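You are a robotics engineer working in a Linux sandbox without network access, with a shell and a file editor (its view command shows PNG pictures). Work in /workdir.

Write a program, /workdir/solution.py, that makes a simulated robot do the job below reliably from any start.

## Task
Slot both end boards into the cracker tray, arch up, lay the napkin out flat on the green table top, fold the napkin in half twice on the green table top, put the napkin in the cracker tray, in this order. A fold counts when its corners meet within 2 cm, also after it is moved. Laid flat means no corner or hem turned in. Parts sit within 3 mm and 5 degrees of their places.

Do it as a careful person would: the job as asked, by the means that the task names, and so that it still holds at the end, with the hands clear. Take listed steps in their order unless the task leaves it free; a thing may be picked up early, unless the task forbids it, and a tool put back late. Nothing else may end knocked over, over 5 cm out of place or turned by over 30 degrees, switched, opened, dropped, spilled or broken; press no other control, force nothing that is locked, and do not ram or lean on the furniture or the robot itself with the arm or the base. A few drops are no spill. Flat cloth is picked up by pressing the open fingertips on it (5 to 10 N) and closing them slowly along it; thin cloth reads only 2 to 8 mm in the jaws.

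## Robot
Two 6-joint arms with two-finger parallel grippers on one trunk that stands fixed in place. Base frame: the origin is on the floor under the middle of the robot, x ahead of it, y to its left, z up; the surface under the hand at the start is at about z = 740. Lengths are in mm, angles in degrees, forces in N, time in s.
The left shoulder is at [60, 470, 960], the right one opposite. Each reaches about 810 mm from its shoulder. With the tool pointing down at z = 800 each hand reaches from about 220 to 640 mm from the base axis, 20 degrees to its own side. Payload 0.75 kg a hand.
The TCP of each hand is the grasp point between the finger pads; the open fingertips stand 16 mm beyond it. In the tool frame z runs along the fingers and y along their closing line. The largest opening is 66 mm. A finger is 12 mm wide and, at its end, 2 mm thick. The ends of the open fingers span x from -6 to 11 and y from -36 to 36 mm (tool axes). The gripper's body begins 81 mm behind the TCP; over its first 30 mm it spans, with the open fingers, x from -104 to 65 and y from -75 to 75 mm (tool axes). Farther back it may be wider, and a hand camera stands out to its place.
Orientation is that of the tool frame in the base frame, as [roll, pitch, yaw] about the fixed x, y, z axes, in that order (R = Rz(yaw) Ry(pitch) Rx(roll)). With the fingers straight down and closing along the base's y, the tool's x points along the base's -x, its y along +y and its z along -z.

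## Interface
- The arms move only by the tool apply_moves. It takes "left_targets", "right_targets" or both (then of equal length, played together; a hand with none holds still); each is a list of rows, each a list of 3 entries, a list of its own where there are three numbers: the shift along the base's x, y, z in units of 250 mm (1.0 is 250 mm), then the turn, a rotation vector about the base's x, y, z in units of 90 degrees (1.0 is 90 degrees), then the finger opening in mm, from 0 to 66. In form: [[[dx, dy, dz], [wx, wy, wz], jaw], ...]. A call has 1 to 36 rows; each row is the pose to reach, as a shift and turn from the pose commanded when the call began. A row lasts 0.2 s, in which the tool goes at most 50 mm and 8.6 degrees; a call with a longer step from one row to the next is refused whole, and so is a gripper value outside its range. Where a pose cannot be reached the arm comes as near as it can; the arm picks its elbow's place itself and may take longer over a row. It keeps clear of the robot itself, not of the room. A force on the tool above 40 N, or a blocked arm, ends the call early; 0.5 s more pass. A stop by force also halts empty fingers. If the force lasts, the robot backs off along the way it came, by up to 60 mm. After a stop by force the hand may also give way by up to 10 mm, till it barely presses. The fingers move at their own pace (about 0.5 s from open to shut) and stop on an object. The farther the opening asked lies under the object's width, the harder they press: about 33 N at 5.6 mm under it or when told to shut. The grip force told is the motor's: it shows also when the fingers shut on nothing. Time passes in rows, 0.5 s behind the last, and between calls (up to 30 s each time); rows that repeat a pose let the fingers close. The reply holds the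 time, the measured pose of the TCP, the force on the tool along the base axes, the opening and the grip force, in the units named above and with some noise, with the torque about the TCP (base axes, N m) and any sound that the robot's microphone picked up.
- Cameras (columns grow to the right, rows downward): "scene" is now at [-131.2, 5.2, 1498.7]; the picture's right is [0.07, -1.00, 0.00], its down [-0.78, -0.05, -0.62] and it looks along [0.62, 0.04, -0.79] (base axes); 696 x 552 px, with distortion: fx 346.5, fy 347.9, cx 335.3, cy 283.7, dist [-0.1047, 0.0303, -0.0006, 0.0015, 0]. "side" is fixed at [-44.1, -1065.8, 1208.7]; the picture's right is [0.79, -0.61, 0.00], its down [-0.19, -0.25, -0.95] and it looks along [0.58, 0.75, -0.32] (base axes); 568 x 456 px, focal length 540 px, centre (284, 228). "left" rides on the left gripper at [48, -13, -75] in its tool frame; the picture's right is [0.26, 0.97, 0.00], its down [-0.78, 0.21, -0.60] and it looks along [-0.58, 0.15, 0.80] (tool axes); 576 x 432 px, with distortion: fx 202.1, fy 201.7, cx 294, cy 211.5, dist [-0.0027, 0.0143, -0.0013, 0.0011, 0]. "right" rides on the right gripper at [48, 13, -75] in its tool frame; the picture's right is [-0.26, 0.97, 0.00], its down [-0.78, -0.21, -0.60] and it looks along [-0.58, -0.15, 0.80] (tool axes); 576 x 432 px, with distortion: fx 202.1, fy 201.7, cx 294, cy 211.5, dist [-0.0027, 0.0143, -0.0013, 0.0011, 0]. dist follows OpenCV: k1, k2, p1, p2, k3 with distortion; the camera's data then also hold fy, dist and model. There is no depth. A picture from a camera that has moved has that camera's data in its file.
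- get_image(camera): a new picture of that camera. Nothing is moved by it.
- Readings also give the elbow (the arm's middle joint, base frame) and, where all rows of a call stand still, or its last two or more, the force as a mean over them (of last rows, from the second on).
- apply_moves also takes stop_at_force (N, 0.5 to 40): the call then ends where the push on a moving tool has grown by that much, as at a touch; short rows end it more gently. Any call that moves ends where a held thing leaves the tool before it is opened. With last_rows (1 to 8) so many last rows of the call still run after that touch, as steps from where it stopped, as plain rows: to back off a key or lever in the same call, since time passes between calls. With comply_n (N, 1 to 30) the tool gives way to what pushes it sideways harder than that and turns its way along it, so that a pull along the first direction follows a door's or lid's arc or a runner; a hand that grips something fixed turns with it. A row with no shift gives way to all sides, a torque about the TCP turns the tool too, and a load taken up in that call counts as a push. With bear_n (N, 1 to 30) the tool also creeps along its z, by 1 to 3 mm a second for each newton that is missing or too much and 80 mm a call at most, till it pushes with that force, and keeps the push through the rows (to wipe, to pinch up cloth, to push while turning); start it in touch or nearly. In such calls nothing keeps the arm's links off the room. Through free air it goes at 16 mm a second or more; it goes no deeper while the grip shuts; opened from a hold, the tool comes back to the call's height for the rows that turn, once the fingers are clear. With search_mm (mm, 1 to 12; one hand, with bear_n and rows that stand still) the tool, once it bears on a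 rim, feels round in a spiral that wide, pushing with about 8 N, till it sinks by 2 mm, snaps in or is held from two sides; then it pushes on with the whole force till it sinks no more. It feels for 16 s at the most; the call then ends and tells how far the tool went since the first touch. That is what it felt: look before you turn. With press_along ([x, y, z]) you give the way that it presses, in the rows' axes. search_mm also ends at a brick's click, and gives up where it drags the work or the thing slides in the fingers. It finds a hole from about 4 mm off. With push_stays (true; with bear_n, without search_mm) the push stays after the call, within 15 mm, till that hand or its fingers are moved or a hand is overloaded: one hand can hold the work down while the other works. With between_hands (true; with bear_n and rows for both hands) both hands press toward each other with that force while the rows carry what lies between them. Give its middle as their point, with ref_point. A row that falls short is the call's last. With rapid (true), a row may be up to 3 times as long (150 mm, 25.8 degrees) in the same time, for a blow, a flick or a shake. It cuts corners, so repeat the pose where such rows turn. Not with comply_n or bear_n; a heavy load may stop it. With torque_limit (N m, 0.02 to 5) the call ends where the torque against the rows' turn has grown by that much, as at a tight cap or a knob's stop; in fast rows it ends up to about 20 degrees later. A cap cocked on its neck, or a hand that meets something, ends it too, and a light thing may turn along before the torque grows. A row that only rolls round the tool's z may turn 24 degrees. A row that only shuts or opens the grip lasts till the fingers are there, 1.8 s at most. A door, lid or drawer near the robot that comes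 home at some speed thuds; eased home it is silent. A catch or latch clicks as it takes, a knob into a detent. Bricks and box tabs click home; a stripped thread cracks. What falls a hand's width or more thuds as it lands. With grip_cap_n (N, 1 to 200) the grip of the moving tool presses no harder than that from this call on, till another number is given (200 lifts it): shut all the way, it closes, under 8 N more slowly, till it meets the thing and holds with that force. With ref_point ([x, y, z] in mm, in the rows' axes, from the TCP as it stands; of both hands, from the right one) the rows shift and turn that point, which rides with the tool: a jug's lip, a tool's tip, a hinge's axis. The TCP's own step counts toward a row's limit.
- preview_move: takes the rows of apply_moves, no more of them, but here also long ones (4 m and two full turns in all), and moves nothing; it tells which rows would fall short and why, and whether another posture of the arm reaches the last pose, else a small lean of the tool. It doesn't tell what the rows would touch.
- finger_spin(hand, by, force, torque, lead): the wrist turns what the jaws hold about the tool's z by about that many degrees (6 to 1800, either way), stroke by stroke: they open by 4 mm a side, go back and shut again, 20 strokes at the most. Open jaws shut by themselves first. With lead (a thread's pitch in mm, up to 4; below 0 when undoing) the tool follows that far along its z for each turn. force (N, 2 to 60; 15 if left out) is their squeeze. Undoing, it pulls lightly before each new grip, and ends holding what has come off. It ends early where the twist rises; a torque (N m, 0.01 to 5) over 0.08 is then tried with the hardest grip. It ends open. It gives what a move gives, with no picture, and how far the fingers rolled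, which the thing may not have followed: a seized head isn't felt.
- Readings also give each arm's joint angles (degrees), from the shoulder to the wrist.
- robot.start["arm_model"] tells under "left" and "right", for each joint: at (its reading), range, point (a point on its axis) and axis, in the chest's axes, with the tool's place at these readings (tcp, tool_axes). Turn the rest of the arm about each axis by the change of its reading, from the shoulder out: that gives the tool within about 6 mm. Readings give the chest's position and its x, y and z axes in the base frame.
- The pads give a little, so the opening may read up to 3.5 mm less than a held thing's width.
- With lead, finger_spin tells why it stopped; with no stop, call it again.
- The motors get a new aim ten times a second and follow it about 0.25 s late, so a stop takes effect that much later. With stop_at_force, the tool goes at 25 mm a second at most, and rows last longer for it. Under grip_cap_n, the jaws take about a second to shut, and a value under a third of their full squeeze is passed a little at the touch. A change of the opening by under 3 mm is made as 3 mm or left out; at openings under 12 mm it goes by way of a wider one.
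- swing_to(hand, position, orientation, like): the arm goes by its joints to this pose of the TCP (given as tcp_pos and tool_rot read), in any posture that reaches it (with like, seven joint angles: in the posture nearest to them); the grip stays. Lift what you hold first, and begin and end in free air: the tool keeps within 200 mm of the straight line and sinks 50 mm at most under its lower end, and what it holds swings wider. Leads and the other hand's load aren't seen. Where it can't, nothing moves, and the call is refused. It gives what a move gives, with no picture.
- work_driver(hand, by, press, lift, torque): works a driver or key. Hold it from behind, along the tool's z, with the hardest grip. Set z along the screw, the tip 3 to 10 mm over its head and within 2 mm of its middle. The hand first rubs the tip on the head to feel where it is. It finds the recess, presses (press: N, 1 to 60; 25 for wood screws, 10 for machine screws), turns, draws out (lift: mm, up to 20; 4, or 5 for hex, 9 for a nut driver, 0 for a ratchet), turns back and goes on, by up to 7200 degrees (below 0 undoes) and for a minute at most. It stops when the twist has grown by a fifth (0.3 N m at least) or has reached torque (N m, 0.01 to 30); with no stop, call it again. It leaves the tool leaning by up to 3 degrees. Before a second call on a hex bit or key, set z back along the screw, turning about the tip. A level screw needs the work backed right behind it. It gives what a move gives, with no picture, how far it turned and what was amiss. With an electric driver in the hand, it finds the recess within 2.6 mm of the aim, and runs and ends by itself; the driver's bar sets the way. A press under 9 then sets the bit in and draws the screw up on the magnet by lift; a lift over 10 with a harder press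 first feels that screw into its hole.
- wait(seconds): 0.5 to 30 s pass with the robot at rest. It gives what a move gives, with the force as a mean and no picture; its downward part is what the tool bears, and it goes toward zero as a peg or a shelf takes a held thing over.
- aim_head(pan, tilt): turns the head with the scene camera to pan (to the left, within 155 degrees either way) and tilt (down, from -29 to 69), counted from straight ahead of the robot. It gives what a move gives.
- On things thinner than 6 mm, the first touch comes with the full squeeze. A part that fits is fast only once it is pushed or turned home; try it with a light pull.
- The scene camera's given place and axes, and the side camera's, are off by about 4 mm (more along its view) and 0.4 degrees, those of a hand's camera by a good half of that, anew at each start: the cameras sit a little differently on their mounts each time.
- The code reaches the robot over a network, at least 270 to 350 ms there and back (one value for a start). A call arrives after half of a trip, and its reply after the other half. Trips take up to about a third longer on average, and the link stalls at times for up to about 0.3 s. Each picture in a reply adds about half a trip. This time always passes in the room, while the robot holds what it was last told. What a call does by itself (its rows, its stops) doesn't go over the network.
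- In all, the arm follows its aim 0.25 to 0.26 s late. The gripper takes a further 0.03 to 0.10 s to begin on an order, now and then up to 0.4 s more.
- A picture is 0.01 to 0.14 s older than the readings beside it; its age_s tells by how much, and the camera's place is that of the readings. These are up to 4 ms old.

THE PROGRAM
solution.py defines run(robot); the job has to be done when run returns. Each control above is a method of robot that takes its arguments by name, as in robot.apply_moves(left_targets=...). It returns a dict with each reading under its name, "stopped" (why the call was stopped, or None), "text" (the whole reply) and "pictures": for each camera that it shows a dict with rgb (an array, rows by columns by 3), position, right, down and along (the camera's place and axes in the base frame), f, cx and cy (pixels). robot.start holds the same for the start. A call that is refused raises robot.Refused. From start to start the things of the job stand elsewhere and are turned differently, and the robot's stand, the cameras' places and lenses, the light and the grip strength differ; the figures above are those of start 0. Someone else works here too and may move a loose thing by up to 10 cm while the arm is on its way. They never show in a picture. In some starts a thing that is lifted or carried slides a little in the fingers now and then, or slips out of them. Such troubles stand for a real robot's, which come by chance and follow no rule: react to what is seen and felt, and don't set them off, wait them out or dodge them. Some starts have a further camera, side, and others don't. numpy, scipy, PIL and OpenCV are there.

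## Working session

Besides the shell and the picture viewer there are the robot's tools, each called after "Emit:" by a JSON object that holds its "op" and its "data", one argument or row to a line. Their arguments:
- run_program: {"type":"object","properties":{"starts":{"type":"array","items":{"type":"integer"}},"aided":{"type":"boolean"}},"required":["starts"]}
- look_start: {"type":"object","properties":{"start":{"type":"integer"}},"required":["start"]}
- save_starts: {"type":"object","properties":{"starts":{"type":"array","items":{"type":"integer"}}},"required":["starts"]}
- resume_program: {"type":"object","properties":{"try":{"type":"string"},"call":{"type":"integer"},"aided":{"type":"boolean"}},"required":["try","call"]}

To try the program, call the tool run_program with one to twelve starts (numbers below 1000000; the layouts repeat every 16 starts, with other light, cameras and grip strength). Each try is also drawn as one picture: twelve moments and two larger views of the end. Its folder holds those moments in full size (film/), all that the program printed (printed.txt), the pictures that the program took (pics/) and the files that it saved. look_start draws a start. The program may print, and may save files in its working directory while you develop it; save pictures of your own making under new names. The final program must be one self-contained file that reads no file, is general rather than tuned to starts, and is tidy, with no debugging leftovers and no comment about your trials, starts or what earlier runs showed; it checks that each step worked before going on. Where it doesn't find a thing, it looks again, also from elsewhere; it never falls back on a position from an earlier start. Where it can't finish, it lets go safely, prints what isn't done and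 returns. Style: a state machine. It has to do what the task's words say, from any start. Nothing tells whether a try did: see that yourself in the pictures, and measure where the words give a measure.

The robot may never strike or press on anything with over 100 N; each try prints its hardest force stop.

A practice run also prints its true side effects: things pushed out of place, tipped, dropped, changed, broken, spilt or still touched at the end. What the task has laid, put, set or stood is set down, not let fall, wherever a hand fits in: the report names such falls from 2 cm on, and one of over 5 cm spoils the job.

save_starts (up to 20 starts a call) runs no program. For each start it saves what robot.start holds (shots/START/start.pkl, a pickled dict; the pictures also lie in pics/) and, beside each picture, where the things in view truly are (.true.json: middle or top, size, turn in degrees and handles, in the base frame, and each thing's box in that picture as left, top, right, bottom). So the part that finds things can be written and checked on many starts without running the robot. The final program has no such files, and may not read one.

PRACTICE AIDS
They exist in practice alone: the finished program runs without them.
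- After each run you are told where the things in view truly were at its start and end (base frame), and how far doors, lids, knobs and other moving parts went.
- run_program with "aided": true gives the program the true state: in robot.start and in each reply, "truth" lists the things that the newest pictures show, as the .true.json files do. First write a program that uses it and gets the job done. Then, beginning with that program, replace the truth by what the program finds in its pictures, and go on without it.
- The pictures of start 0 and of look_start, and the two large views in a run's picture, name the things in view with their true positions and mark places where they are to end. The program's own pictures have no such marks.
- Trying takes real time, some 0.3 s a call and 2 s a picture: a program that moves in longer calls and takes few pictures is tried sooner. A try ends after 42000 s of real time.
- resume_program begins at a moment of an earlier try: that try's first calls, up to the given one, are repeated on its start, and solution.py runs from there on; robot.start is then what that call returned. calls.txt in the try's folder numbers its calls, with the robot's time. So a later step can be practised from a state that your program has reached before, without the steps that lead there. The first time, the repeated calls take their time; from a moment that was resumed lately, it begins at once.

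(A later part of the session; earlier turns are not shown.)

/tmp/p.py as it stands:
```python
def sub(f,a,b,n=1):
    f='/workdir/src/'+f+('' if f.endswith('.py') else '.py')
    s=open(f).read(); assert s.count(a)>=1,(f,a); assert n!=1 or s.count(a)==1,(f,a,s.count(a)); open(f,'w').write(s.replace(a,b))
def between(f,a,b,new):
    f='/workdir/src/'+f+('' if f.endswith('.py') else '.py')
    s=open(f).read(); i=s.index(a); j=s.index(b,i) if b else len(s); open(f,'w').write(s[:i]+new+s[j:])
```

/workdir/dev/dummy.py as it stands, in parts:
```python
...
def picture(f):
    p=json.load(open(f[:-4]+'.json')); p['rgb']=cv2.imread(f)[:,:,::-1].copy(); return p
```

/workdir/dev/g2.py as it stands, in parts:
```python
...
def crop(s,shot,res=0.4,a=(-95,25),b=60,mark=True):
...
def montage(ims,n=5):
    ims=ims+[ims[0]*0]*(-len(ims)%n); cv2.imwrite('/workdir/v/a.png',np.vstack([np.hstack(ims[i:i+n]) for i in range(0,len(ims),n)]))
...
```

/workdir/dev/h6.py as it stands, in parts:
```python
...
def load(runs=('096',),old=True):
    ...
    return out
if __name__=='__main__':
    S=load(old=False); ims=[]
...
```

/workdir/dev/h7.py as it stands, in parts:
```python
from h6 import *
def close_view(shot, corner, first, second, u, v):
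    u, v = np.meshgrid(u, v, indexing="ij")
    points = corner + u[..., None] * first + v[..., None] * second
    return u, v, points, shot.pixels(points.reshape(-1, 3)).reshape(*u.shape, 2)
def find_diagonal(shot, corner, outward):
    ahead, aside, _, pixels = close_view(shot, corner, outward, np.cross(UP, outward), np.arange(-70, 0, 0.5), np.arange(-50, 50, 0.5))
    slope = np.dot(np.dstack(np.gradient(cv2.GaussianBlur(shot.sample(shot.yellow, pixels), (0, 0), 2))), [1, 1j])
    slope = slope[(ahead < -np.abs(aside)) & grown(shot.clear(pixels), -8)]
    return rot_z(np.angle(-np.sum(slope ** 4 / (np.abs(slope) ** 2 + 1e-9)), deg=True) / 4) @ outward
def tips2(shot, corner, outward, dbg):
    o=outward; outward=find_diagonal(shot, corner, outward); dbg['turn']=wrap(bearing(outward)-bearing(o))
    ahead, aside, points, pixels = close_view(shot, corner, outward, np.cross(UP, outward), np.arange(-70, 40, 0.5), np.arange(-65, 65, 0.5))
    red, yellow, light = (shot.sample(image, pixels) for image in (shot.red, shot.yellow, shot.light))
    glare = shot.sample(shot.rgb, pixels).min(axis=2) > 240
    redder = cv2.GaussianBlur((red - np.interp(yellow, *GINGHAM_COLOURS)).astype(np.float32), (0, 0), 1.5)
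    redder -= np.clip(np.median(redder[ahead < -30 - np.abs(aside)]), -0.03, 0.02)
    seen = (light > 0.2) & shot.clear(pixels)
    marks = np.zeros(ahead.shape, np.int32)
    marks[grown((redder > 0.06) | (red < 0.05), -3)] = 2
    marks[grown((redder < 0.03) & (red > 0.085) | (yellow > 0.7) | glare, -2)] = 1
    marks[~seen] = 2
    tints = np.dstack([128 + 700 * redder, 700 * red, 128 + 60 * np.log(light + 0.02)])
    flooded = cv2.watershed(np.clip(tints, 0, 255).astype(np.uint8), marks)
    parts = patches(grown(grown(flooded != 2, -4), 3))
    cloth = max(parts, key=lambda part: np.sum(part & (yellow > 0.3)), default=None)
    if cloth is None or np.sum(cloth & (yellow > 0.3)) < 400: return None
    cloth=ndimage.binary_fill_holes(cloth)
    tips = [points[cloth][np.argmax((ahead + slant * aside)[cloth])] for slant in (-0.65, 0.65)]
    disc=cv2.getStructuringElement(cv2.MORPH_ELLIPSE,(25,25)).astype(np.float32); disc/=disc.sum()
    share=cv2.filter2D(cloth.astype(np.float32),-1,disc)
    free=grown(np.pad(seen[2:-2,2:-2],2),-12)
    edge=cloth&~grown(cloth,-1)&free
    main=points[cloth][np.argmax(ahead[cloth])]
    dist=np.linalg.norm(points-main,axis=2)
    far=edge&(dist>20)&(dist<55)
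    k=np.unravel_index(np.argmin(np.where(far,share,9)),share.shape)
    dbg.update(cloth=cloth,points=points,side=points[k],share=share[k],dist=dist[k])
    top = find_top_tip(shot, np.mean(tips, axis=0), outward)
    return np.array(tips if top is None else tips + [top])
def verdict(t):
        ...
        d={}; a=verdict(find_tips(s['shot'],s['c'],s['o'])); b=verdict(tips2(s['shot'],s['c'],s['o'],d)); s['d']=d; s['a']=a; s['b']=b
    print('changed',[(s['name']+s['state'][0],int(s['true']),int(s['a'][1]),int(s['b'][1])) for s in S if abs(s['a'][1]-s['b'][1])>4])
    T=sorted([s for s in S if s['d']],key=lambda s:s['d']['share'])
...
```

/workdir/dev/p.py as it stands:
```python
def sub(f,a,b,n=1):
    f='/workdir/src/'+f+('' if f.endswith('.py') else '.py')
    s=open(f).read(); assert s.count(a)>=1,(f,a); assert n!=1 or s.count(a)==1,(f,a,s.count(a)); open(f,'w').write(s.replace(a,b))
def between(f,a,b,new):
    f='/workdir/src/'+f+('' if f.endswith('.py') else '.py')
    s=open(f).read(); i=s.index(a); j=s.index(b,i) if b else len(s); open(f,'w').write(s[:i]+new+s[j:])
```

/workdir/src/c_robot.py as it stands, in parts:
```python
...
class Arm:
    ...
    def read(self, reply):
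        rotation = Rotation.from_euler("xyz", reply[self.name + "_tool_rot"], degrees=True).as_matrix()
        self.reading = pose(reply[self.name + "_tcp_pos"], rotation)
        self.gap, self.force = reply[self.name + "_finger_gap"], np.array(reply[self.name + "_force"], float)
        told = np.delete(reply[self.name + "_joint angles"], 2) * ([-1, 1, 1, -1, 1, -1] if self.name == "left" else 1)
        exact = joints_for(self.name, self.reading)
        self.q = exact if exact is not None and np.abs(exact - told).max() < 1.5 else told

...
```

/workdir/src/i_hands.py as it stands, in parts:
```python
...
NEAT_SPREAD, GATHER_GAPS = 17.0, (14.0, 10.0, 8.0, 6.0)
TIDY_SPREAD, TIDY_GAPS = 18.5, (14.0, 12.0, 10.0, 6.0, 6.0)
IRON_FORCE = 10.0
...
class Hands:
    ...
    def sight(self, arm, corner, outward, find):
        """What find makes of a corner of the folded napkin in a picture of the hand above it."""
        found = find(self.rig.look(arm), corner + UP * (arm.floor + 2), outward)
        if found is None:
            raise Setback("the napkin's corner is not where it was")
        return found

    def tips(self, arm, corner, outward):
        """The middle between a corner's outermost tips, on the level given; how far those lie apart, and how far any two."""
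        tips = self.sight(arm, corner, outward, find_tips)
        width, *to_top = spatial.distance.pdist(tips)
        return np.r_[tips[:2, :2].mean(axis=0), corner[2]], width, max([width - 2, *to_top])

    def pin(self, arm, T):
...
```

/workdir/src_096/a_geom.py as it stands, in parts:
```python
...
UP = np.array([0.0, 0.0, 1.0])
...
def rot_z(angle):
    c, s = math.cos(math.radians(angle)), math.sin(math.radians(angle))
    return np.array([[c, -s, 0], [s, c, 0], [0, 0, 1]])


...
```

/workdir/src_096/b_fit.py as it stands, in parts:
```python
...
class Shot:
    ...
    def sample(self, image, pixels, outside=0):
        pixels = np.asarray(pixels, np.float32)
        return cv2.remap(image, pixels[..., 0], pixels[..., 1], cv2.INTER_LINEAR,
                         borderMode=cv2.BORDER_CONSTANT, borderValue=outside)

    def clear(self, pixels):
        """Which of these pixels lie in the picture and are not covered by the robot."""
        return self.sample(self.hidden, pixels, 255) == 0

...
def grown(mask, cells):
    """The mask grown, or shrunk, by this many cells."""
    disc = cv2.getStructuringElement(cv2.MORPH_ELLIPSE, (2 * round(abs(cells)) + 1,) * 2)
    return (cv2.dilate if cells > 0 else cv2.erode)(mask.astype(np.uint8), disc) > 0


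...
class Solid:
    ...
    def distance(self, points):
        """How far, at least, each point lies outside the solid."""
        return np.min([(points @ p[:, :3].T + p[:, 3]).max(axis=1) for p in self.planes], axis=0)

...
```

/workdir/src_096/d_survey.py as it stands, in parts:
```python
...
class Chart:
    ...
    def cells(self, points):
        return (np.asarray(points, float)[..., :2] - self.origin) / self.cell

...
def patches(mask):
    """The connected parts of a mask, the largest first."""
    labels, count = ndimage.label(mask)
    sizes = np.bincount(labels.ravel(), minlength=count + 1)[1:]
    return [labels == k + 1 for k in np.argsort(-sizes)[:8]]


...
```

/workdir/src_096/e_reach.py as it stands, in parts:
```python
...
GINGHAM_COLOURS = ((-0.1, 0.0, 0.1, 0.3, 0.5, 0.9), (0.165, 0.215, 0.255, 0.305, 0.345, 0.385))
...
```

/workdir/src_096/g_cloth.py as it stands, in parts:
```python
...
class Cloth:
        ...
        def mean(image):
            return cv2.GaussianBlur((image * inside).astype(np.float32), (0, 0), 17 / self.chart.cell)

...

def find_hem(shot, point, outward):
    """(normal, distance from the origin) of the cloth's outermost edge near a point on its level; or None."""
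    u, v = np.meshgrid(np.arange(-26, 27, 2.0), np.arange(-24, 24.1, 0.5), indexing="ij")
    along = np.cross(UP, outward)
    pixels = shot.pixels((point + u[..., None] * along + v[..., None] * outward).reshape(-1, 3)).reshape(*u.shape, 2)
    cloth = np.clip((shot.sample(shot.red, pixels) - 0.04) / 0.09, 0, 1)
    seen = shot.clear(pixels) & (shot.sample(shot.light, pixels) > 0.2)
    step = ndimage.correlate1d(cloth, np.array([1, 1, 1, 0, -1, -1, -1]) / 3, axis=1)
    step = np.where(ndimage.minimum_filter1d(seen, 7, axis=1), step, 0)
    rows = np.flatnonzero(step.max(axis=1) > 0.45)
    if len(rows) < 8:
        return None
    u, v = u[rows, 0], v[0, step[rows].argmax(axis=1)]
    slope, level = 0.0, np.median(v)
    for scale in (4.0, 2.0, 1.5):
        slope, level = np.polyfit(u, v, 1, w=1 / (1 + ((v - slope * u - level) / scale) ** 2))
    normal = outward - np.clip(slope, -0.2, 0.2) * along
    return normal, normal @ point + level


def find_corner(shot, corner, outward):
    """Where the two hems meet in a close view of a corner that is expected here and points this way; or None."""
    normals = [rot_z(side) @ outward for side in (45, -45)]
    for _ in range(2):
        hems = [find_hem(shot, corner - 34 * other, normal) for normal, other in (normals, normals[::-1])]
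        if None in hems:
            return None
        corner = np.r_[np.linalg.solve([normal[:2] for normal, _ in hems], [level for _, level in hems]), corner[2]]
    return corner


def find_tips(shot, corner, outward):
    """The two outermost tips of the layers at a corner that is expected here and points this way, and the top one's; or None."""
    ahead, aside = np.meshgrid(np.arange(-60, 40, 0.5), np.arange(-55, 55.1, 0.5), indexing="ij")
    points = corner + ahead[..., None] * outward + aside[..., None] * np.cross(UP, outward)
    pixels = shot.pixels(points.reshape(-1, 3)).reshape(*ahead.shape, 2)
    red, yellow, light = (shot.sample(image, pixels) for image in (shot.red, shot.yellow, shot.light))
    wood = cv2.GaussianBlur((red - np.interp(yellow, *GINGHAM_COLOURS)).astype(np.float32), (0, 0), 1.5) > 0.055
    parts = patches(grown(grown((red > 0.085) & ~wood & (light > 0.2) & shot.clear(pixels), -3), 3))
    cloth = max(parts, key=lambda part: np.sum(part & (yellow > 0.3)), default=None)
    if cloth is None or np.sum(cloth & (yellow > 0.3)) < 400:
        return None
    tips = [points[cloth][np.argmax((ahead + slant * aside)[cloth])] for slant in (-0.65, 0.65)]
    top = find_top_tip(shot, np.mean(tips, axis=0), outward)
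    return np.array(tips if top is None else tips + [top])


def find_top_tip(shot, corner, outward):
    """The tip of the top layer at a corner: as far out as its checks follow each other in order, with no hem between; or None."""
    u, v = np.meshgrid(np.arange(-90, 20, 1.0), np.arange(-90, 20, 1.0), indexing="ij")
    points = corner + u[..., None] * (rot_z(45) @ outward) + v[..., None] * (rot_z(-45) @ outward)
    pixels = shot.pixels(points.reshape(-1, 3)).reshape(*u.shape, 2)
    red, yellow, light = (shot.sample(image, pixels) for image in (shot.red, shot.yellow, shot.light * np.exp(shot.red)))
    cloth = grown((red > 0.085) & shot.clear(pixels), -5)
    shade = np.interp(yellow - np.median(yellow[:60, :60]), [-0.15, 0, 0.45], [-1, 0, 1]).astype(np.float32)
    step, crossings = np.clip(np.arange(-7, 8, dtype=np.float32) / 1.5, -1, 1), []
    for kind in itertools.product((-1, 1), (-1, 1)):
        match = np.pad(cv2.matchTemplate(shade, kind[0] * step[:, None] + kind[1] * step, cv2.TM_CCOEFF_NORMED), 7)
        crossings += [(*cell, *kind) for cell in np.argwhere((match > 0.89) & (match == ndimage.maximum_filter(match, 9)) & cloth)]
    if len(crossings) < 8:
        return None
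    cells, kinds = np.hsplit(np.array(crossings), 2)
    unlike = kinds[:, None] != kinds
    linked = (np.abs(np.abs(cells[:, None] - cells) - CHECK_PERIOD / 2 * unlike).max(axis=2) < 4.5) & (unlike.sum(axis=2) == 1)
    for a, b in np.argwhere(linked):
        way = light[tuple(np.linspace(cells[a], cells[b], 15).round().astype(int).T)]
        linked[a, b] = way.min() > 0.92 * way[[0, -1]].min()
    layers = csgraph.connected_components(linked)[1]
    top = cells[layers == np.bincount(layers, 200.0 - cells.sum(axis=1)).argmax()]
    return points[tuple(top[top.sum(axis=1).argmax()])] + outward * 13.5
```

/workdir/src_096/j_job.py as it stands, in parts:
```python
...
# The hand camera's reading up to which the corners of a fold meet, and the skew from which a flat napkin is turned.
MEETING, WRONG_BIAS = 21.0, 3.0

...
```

View /workdir/v/a.png

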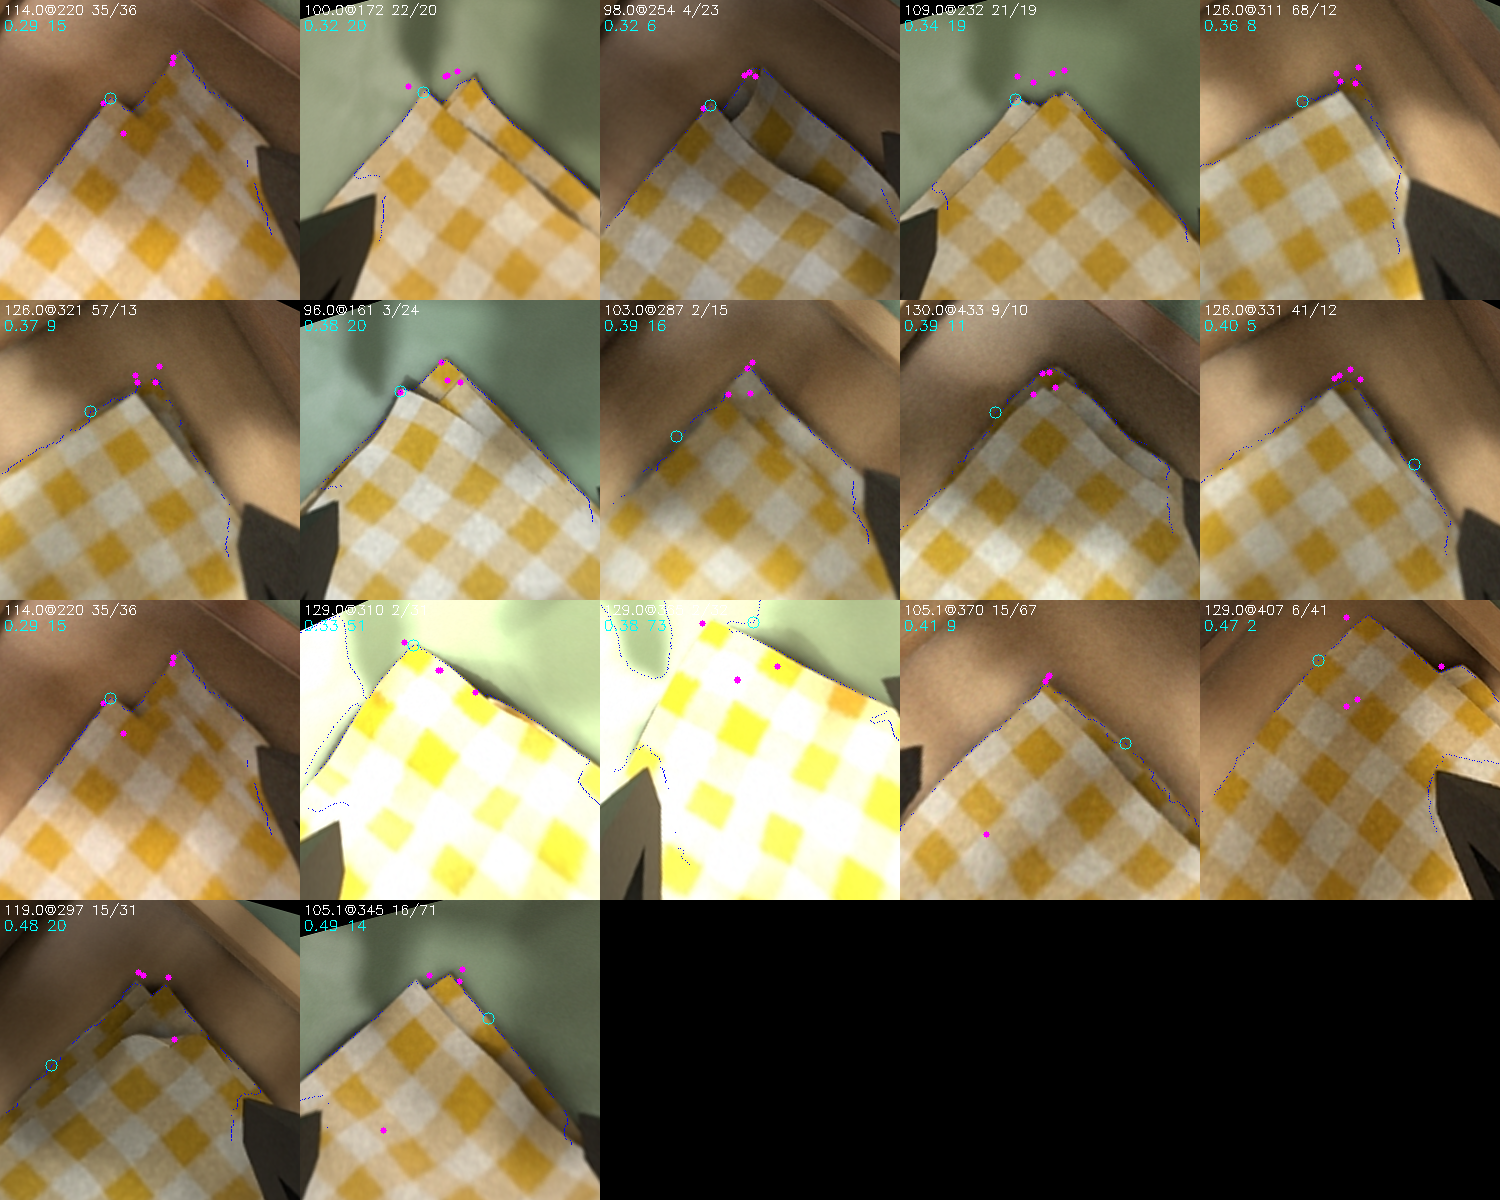

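```bash
cd /workdir/dev; python3 - <<'E'
s=open('h7.py').read()
s=s.replace('''    marks[grown((redder > 0.06) | (red < 0.05), -3)] = 2
    marks[grown((redder < 0.03) & (red > 0.085) | (yellow > 0.7) | glare, -2)] = 1
''','''    marks[grown(((redder > 0.06) | (red < 0.05)) & ~glare, -3)] = 2
    marks[grown(np.where(glare, grown(grown(yellow > 0.7, 40), -36), (redder < 0.03) & (red > 0.085) | (yellow > 0.7)), -2)] = 1
''').replace("glare = shot.sample(shot.rgb, pixels).min(axis=2) > 240","glare = shot.sample(shot.rgb, pixels)[..., 0] > 250").replace("np.pad(seen[2:-2,2:-2],2)","np.pad(shot.clear(pixels)[2:-2,2:-2],2)")
s=s.replace("    return np.array(tips if top is None else tips + [top])","    return np.array(tips+([] if top is None else [top])+([points[k]] if share[k]<0.345 else []))")
s=s.replace("T[:70]","T[25:50]").replace("print('changed'","0 and print('changed'")
open('h7.py','w').write(s)
E
python3 h7.py
```

```text
0.32:37/35/34 0.32:47/46/38 0.32:36/36/29 0.32:38/38/38 0.32:36/37/30 0.32:23/26/23 0.32:35/35/33 0.34:31/41/40 0.34:45/47/46 0.34:19/21/20 0.35:46/35/43 0.35:29/33/20 0.36:12/8/23 0.36:20/17/51 0.37:25/28/21 0.37:23/25/27 0.37:13/9/29 0.38:24/20/21 0.38:30/30/27 0.38:32/31/31 0.38:42/40/30 0.38:41/2/41 0.39:40/39/38 0.39:15/16/39 0.39:10/11/28
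missed [('96.0@161g', 24, 20, 0.38), ('129.0@407t', 41, 2, 0.38), ('105.1@370t', 67, 9, 0.41), ('107.0@211t', 26, 8, 0.43), ('101.0@235t', 23, 18, 0.43), ('101.1@501t', 25, 9, 0.44), ('101.1@516t', 22, 7, 0.48), ('119.0@297t', 31, 20, 0.48), ('115.0@230t', 24, 15, 0.48), ('101.0@195g', 23, 17, 0.48), ('105.1@345g', 71, 14, 0.49)]
false [('130.0@357g', 9, 57), ('130.0@403g', 9, 44)]
turn [-13.  -6.  -2.   0.   3.   7.  17.]
```

View /workdir/v/a.png

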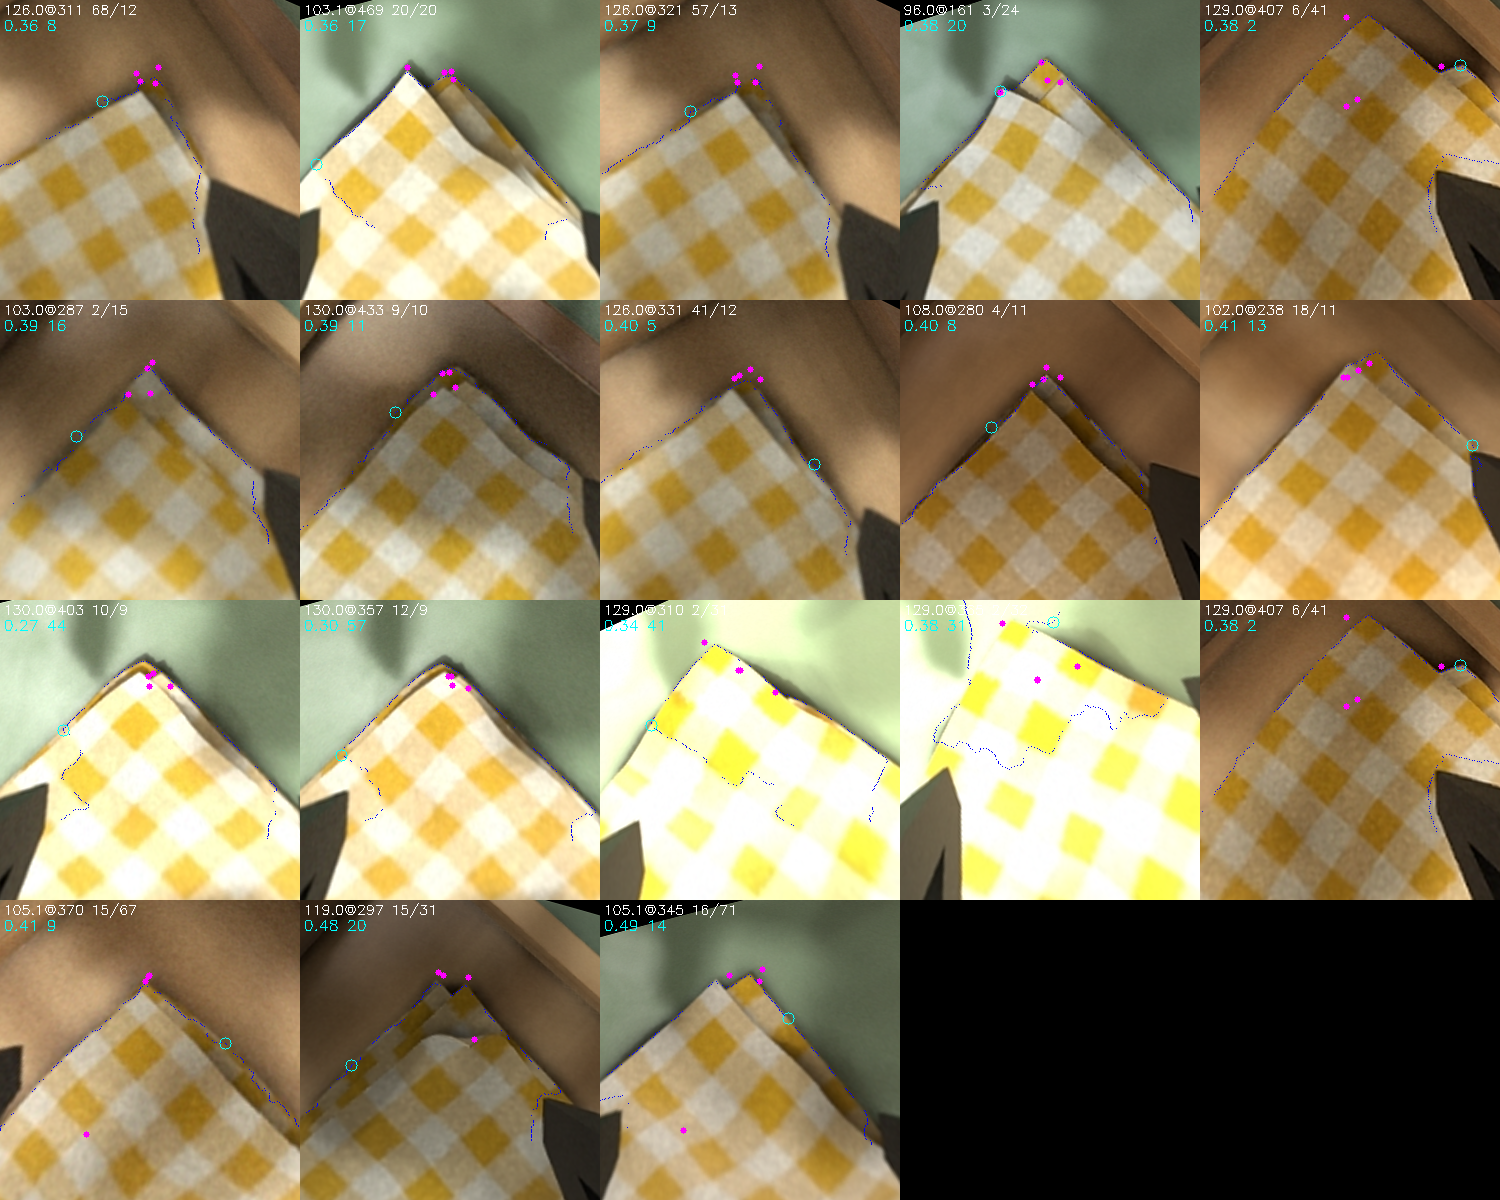

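```bash
cd /workdir/dev; python3 - <<'E'
s=open('h7.py').read()
a=s.index('    marks[grown(((redder'); b=s.index('    tints =')
s=s[:a]+'''    marks[grown(((redder > 0.06) | (red < 0.05)) & seen, -3)] = 2
    marks[grown(((redder < 0.03) & (red > 0.085) | (yellow > 0.7)) & seen | glare & grown(grown(yellow > 0.5, 40), -38), -2)] = 1
'''+s[b:]
s=s.replace("grown(flooded != 2, -4)","grown((flooded != 2) & seen, -4)")
a=s.index('    disc=cv2'); b=s.index('    dbg.update')
s=s[:a]+'''    share=cv2.GaussianBlur(cloth.astype(np.float32),(0,0),SIG)
    free=grown(np.pad(shot.clear(pixels)[2:-2,2:-2],2),-12)
    edge=cloth&~grown(cloth,-1)&free
    main=points[cloth][np.argmax(ahead[cloth])]
    dist=np.linalg.norm(points-main,axis=2)
    far=edge&(dist>20)&(dist<55)
    notch=ndimage.maximum_filter(np.where(edge,share,0),41)
    share=share-W*(notch-0.53)
    k=np.unravel_index(np.argmin(np.where(far,share,9)),share.shape)
'''+s[b:]
s=s.replace("share[k]<0.345","share[k]<0.0").replace("def tips2","SIG,W=float(sys.argv[1]),float(sys.argv[2])\ndef tips2")
s=s.replace("print(' '.join('%.2f:%d/%d/%d'%(s['d']['share'],s['true'],s['b'][1],s['d']['dist']) for s in T[25:50]))","print('real',sum(abs(s['true']-s['d']['dist'])<9 and s['d']['share']<min(q['d']['share'] for q in T if q['true']<18) for s in T),'noise',[(s['name'],round(float(s['d']['share']),2)) for s in T if s['true']<18][:5])")
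open('h7.py','w').write(s)
E
(python3 h7.py 6 0 > /tmp/a1 &  python3 h7.py 6 0.7 > /tmp/a2; wait); (python3 h7.py 8 0 > /tmp/a3 &  python3 h7.py 8 0.7 > /tmp/a4; wait); head -3 /tmp/a[1-4]
```

```text
==> /tmp/a1 <==
real 30 noise [('126.0@311', 0.37), ('126.0@321', 0.38), ('130.0@433', 0.39), ('103.0@287', 0.4), ('126.0@331', 0.41)]
missed [('114.0@220t', 36, 15, 0.31), ('98.0@254t', 23, 6, 0.34), ('96.0@161g', 24, 20, 0.4), ('129.0@407t', 41, 2, 0.4), ('105.1@370t', 67, 9, 0.41), ('101.0@235t', 23, 18, 0.43), ('101.1@501t', 25, 9, 0.44), ('101.1@516t', 22, 7, 0.48), ('119.0@297t', 31, 20, 0.48), ('115.0@230t', 24, 15, 0.48), ('101.0@195g', 23, 17, 0.49), ('129.0@310g', 31, 0, 0.49), ('105.1@345g', 71, 14, 0.49)]
false []

==> /tmp/a2 <==
real 26 noise [('102.0@238', 0.26), ('122.1@437', 0.28), ('126.0@321', 0.29), ('126.0@311', 0.29), ('120.0@320', 0.31)]
missed [('114.0@220t', 36, 15, 0.18), ('98.0@254t', 23, 6, 0.19), ('129.0@407t', 41, 2, 0.31), ('96.0@161g', 24, 20, 0.32), ('105.1@370t', 67, 9, 0.33), ('101.0@235t', 23, 18, 0.36), ('101.1@501t', 25, 9, 0.38), ('101.1@516t', 22, 7, 0.4), ('119.0@297t', 31, 20, 0.43), ('115.0@230t', 24, 15, 0.44), ('129.0@310g', 31, 0, 0.45), ('105.1@345g', 71, 14, 0.45), ('101.0@195g', 23, 17, 0.46)]
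false []

==> /tmp/a3 <==
real 31 noise [('126.0@311', 0.37), ('126.0@321', 0.39), ('130.0@433', 0.41), ('103.0@287', 0.41), ('108.0@280', 0.41)]
missed [('114.0@220t', 36, 15, 0.3), ('98.0@254t', 23, 6, 0.36), ('129.0@407t', 41, 2, 0.39), ('96.0@161g', 24, 20, 0.39), ('105.1@370t', 67, 9, 0.43), ('101.0@235t', 23, 18, 0.45), ('101.1@501t', 25, 9, 0.45), ('101.0@195g', 23, 17, 0.46), ('115.0@230t', 24, 15, 0.46), ('101.1@516t', 22, 7, 0.48), ('119.0@297t', 31, 20, 0.49), ('129.0@310g', 31, 0, 0.49), ('105.1@345g', 71, 14, 0.49)]
false []

==> /tmp/a4 <==
real 32 noise [('102.0@238', 0.29), ('122.1@437', 0.3), ('126.0@321', 0.32), ('126.0@311', 0.32), ('103.0@254', 0.34)]
missed [('114.0@220t', 36, 15, 0.16), ('98.0@254t', 23, 6, 0.23), ('129.0@407t', 41, 2, 0.3), ('96.0@161g', 24, 20, 0.33), ('105.1@370t', 67, 9, 0.35), ('101.0@235t', 23, 18, 0.38), ('101.1@501t', 25, 9, 0.39), ('101.1@516t', 22, 7, 0.42), ('105.1@345g', 71, 14, 0.44), ('119.0@297t', 31, 20, 0.45), ('115.0@230t', 24, 15, 0.45), ('101.0@195g', 23, 17, 0.45), ('129.0@310g', 31, 0, 0.46)]
false []
```

```bash
cd /workdir/dev; python3 - <<'E'
from p import *
between('g_cloth','def find_tips(','def find_top_tip','''def close_view(shot, corner, axes, *steps):
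    """A grid about a corner with these steps along two axes: its two coordinates, its points, and their pixels in the picture."""
    u, v = np.meshgrid(*steps, indexing="ij")
    points = corner + u[..., None] * axes[0] + v[..., None] * axes[1]
    return u, v, points, shot.pixels(points.reshape(-1, 3)).reshape(*u.shape, 2)


def find_diagonal(shot, corner, outward):
    """The diagonal of the checks behind a corner that points about this way."""
    ahead, aside, _, pixels = close_view(shot, corner, (outward, np.cross(UP, outward)), np.arange(-70, 0, 0.5), np.arange(-50, 50, 0.5))
    slope = np.dstack(np.gradient(cv2.GaussianBlur(shot.sample(shot.yellow, pixels), (0, 0), 2))) @ [1, 1j]
    slope = slope[(ahead < -np.abs(aside)) & grown(shot.clear(pixels), -8)]
    return rot_z(np.angle(-np.sum(slope ** 4 / (np.abs(slope) ** 2 + 1e-9)), deg=True) / 4) @ outward


def close_cloth(shot, pixels, inner):
    """Which of a grid's pixels show the napkin rather than table or wood, given some inner ones that do; or None."""
    red, yellow, light = (shot.sample(image, pixels) for image in (shot.red, shot.yellow, shot.light))
    redder = cv2.GaussianBlur((red - np.interp(yellow, *GINGHAM_COLOURS)).astype(np.float32), (0, 0), 1.5)
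    redder -= np.clip(np.median(redder[inner]), -0.03, 0.02)
    seen, marks = (light > 0.2) & shot.clear(pixels), np.zeros(inner.shape, np.int32)
    glare = (shot.sample(shot.rgb, pixels)[..., 0] > 250) & grown(grown(yellow > 0.5, 40), -38)
    marks[grown(((redder > 0.06) | (red < 0.05)) & seen, -3)] = 2
    marks[grown(((redder < 0.03) & (red > 0.085) | (yellow > 0.7)) & seen | glare, -2)] = 1
    tints = np.dstack([128 + 700 * redder, 700 * red, 128 + 60 * np.log(light + 0.02)])
    parts = patches(grown(grown((cv2.watershed(np.clip(tints, 0, 255).astype(np.uint8), marks) != 2) & seen, -4), 3))
    cloth = max(parts, key=lambda part: np.sum(part & (yellow > 0.3)), default=None)
    return None if cloth is None or np.sum(cloth & (yellow > 0.3)) < 400 else ndimage.binary_fill_holes(cloth)


def find_tips(shot, corner, outward):
    """The two outermost tips of the layers at a corner that is expected here and points this way, and the top one's; or None."""
    outward = find_diagonal(shot, corner, outward)
    ahead, aside, points, pixels = close_view(
        shot, corner, (outward, np.cross(UP, outward)), np.arange(-70, 40, 0.5), np.arange(-65, 65, 0.5))
    cloth = close_cloth(shot, pixels, ahead < -30 - np.abs(aside))
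    if cloth is None:
        return None
    edge = cloth & ~grown(cloth, -1) & grown(np.pad(shot.clear(pixels)[2:-2, 2:-2], 2), -12)
    surround = np.where(edge, cv2.GaussianBlur(cloth.astype(np.float32), (0, 0), 8), 1)
    near = np.linalg.norm(points - points[cloth][ahead[cloth].argmax()], axis=2) < 55
    sharp = near & (surround < 0.4) & (surround == ndimage.minimum_filter(surround, 31))
    for slant in (-0.65, 0.65):
        sharp.flat[np.where(cloth, ahead + slant * aside, -np.inf).argmax()] = True
    tips = list(points[sharp][np.argsort(aside[sharp])[[0, -1]]])
    top = find_top_tip(shot, np.mean(tips, axis=0), outward)
    return np.array(tips if top is None else tips + [top])


''')
sub('g_cloth','''    u, v = np.meshgrid(np.arange(-90, 20, 1.0), np.arange(-90, 20, 1.0), indexing="ij")
    points = corner + u[..., None] * (rot_z(45) @ outward) + v[..., None] * (rot_z(-45) @ outward)
    pixels = shot.pixels(points.reshape(-1, 3)).reshape(*u.shape, 2)
''','''    *_, points, pixels = close_view(shot, corner, (rot_z(45) @ outward, rot_z(-45) @ outward), *[np.arange(-90, 30, 1.0)] * 2)
''')
sub('g_cloth','np.bincount(layers, 200.0 - cells.sum(axis=1))','np.bincount(layers, np.maximum(200.0 - cells.sum(axis=1), 0))')
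sub('g_cloth','''    u, v = np.meshgrid(np.arange(-26, 27, 2.0), np.arange(-24, 24.1, 0.5), indexing="ij")
    along = np.cross(UP, outward)
    pixels = shot.pixels((point + u[..., None] * along + v[..., None] * outward).reshape(-1, 3)).reshape(*u.shape, 2)
''','''    along = np.cross(UP, outward)
    u, v, _, pixels = close_view(shot, point, (along, outward), np.arange(-26, 27, 2.0), np.arange(-24, 24.1, 0.5))
''')
# move close_view before find_hem
f='/workdir/src/g_cloth.py'; s=open(f).read(); a=s.index('def close_view'); b=s.index('def find_diagonal'); blk=s[a:b]; s=s[:a]+s[b:]; s=s.replace('def find_hem(',blk+'def find_hem('); open(f,'w').write(s)
E
cat > h8.py <<'E'
from h6 import *
def data(runs=('096',),old=True):
    S=load(runs,old)
    for s in S:
        m=s['C'][np.argsort(spatial.distance.cdist(s['C'],s['C']).sum(1))[:3]].mean(0); s['c']=np.r_[m[:2],s['c'][2]]+5*s['o']
    return S
def show(T):
    ims=[]
    for s in T:
        im=crop(s,s['shot'],res=0.4); o=s['o']; w=np.cross(UP,o)
        def px(P): q=P-s['c']; return (int((60-q@w)/.4),int((25-q@o)/.4))
        for k,P in enumerate([] if s['t'] is None else s['t']): cv2.circle(im,px(P),6 if k<2 else 3,(255,255,0),1)
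        cv2.putText(im,'%d'%s['sp'],(3,30),0,0.5,(255,255,0),1); ims.append(im)
    montage(ims,5)
if __name__=='__main__':
    S=data()
    for s in S:
        t=s['t']=find_tips(s['shot'],s['c'],s['o']); w,*o=spatial.distance.pdist(t) if t is not None else [99]; s['sp']=max([w-2,*o]); s['w']=w; s['lag']=np.ptp(t@s['o']) if t is not None else 99
    print(' '.join('%d:%d/%d/%d'%(s['true'],s['sp'],s['w'],s['lag']) for s in sorted(S,key=lambda s:s['true']) if s['true']<32))
    M=[s for s in S if s['true']>21 and s['sp']<21]; F=[s for s in S if s['true']<19 and s['sp']>21]
    print('missed',[(s['name']+s['state'][0],int(s['true']),int(s['sp'])) for s in M]); print('false',[(s['name']+s['state'][0],int(s['true']),int(s['sp'])) for s in F])
    show((F+M)[:15])
E
python3 h8.py
```

```text
5:5/7/1 6:7/9/3 6:6/8/2 7:6/5/2 7:4/3/1 7:2/2/2 7:5/2/4 7:7/9/0 8:8/9/6 8:6/3/6 8:7/9/1 8:8/8/7 8:7/9/3 9:5/5/1 9:7/3/6 9:12/14/2 9:9/2/7 9:6/2/6 9:9/11/2 10:7/2/6 10:10/10/3 10:11/12/0 10:11/11/4 10:5/7/0 10:10/11/3 10:12/12/3 10:11/12/0 11:6/2/3 11:11/12/1 11:13/14/5 11:10/5/6 11:9/11/5 11:7/8/0 11:8/1/6 11:10/12/6 12:12/14/2 12:11/3/9 12:11/13/3 12:5/3/3 12:9/2/6 12:13/14/2 12:22/24/8 13:9/2/9 13:12/11/12 13:10/2/6 13:28/30/12 13:14/7/11 13:9/11/3 13:15/1/14 13:12/2/8 13:12/1/10 14:10/2/7 14:10/10/1 14:11/3/10 14:19/19/12 14:7/1/3 14:9/10/2 15:7/2/4 15:19/18/6 15:10/1/8 15:16/1/13 15:15/15/4 15:2/3/2 16:16/18/6 16:19/19/5 16:16/1/15 16:13/3/7 16:9/2/5 17:18/14/9 17:18/19/2 17:15/17/5 17:19/18/6 17:18/19/1 17:12/13/3 17:17/14/11 17:18/16/13 17:18/12/7 18:18/11/13 18:11/11/1 18:19/21/6 19:14/15/5 19:19/21/1 19:12/2/6 20:11/11/3 20:17/19/0 20:20/21/5 20:18/18/16 20:20/12/11 20:20/2/15 21:21/11/9 21:21/3/12 21:23/24/1 22:22/3/13 22:21/20/9 22:14/16/7 23:25/27/6 23:18/2/11 23:23/14/18 23:17/15/4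 23:22/3/22 23:24/25/14 24:25/26/0 24:25/26/10 24:26/24/4 24:28/4/9 24:20/22/11 24:15/4/9 25:22/5/13 25:28/27/14 25:9/2/7 26:26/28/5 26:82/84/41 28:27/13/14 28:27/28/6 28:27/2/19 28:24/24/17 29:33/21/18 30:30/31/13 30:29/31/6 30:37/36/23 31:30/12/19 31:20/14/17 31:33/33/5 31:0/2/0
missed [('101.0@195g', 23, 17), ('101.0@235t', 23, 18), ('101.1@501t', 25, 9), ('101.1@516t', 22, 14), ('105.1@345g', 71, 14), ('105.1@370t', 67, 9), ('96.0@161g', 24, 20), ('115.0@230t', 24, 15), ('119.0@297t', 31, 20), ('129.0@310g', 31, 0)]
false [('126.0@311t', 12, 22), ('126.0@321t', 13, 28)]
```

View /workdir/v/a.png

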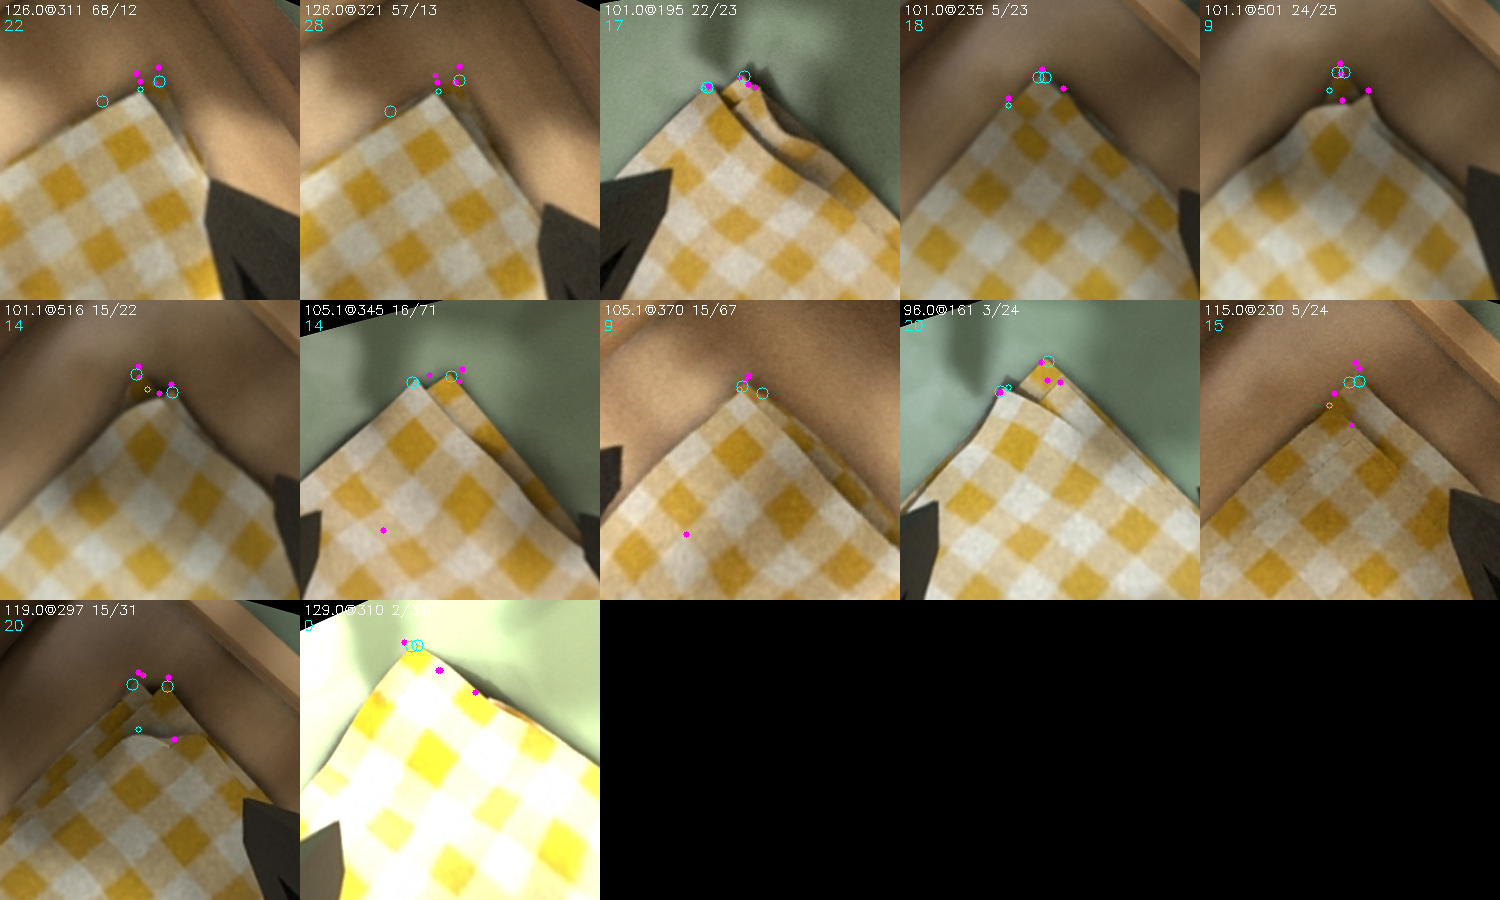

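```bash
cd /workdir/dev; cat > h9.py <<'E'
from h8 import *
S=data(); F=[];Cm=[];ims=[]
for s in S:
    sh=s['shot']; o=s['o']; ahead,aside,P,px=close_view(sh,s['c'],(o,np.cross(UP,o)),np.arange(-70,40,.5),np.arange(-65,65,.5))
    light=sh.sample(sh.light,px); hid=grown(sh.sample(sh.hidden,px,0)>0,-8); inner=(ahead<-20-np.abs(aside))
    if hid.sum()>300: F.append((np.percentile(light[hid],15),np.percentile(light[hid],15)/np.median(light[inner])))
    cl=close_cloth(sh,px,inner); Cm.append((np.percentile(light[cl],0.3)/np.median(light[inner]),s['name']))
    t=s['t']=find_tips(sh,s['c'],o); s['sp']=spatial.distance.pdist(t).max()
    if s['sp']>s['true']+14:
        im=crop(s,sh,res=0.4,a=(-70,40),b=65); a,b,Q,q=close_view(sh,s['c'],(o,np.cross(UP,o)),np.arange(40,-70,-.4),np.arange(65,-65,-.4))
        im[(~sh.clear(q))&grown(sh.clear(q),1)]=(0,0,255)
        for P in t: r=P-s['c']; cv2.circle(im,(int((65-r@np.cross(UP,o))/.4),int((40-r@o)/.4)),6,(255,255,0),1)
        ims.append(im)
print(np.percentile(F,[0,10,50,90,100],axis=0).round(2).tolist()); print(np.percentile([c[0] for c in Cm],[0,5,25,50]).round(2).tolist()); montage(ims,4)
E
python3 h9.py
```

```text
[[0.21, 0.18], [0.24, 0.22], [0.3, 0.26], [0.34, 0.32], [0.45, 0.41]]
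[0.21, 0.27, 0.34, 0.42]
```

View /workdir/v/a.png

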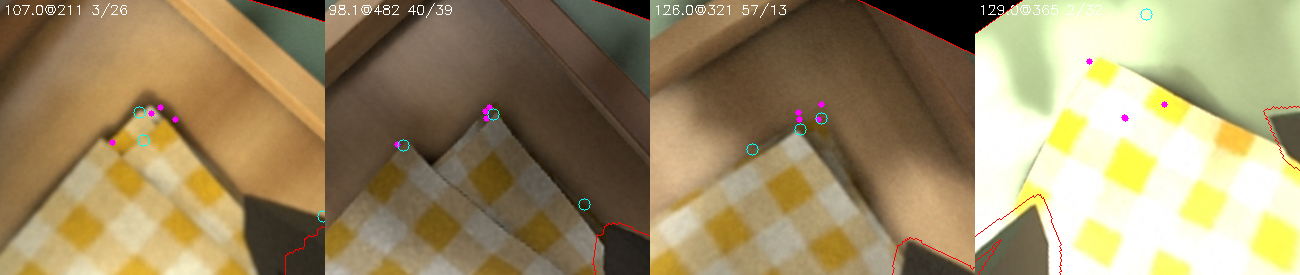

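```bash
cd /workdir/dev; python3 - <<'E'
from p import *
sub('g_cloth','''def find_hem(''','''def dazzled(shot, corner, outward):
    """Whether the ground beyond a corner is so bright in a close view that the cloth's outline is lost."""
    *_, pixels = close_view(shot, corner, (outward, np.cross(UP, outward)), np.arange(15, 40, 2.0), np.arange(-50, 51, 2.0))
    return np.mean(shot.sample(shot.rgb, pixels).min(axis=2) > 215) > 0.1


def find_hem(''')
sub('g_cloth','''    normals = [rot_z(side) @ outward for side in (45, -45)]
    for _ in range(2):
''','''    if dazzled(shot, corner, outward):
        return corner
    normals = [rot_z(side) @ outward for side in (45, -45)]
    for _ in range(2):
''')
sub('g_cloth','''    outward = find_diagonal(shot, corner, outward)
''','''    if dazzled(shot, corner, outward):
        return np.array([corner, corner])
    outward = find_diagonal(shot, corner, outward)
''')
sub('g_cloth','np.where(cloth, ahead + slant * aside, -np.inf)','np.where(cloth & near, ahead + slant * aside, -np.inf)')
sub('i_hands','''        """The middle between a corner's outermost tips, on the level given; how far those lie apart, and how far any two."""
        tips = self.sight(arm, corner, outward, find_tips)
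        width, *to_top = spatial.distance.pdist(tips)
        return np.r_[tips[:2, :2].mean(axis=0), corner[2]], width, max([width - 2, *to_top])
''','''        """The middle between a corner's outermost tips, the width that a nudge could narrow, and how far apart any two tips lie.

        A tip that lies far behind the other cannot be brought forward by a nudge, only hidden.
        """
        tips = self.sight(arm, corner, outward, find_tips)
        width, *to_top = spatial.distance.pdist(tips)
        abreast = abs((tips[0] - tips[1]) @ outward) < 17
        return np.r_[tips[:2, :2].mean(axis=0), corner[2]], width * abreast, max([width - 1, *to_top])
''')
sub('j_job','MEETING, WRONG_BIAS = 21.0, 3.0','MEETING, WRONG_BIAS = 20.0, 3.0')
sub('i_hands','TIDY_SPREAD, TIDY_GAPS = 18.5','TIDY_SPREAD, TIDY_GAPS = 18.0')
E
cat > h10.py <<'E'
from h8 import *
S=data()
def f(shot,corner,outward):
    *_, pixels = close_view(shot, corner, (outward, np.cross(UP, outward)), np.arange(15, 40, 2.0), np.arange(-50, 51, 2.0)); m=shot.sample(shot.rgb, pixels).min(axis=2); return round(float(np.mean(m>215)),2),int(np.percentile(m,90))
print(sorted([(f(s['shot'],s['c'],s['o'])[::-1],s['name']) for s in S])[-8:])
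E
python3 h10.py; python3 h8.py | tail -2
```

```text
[((146, 0.0), '114.0@186'), ((148, 0.0), '103.1@480'), ((150, 0.0), '103.1@469'), ((154, 0.0), '103.0@262'), ((167, 0.0), '130.0@357'), ((183, 0.0), '130.0@403'), ((216, 0.11), '129.0@310'), ((224, 0.19), '129.0@365')]
missed [('101.0@195g', 23, 17), ('101.0@235t', 23, 18), ('101.1@501t', 25, 9), ('101.1@516t', 22, 14), ('105.1@345g', 71, 14), ('105.1@370t', 67, 9), ('107.0@211t', 26, 8), ('96.0@161g', 24, 20), ('115.0@230t', 24, 15), ('119.0@297t', 31, 20), ('129.0@310g', 31, -2), ('129.0@365g', 32, -2)]
false [('126.0@311t', 12, 22), ('126.0@321t', 13, 28)]
```

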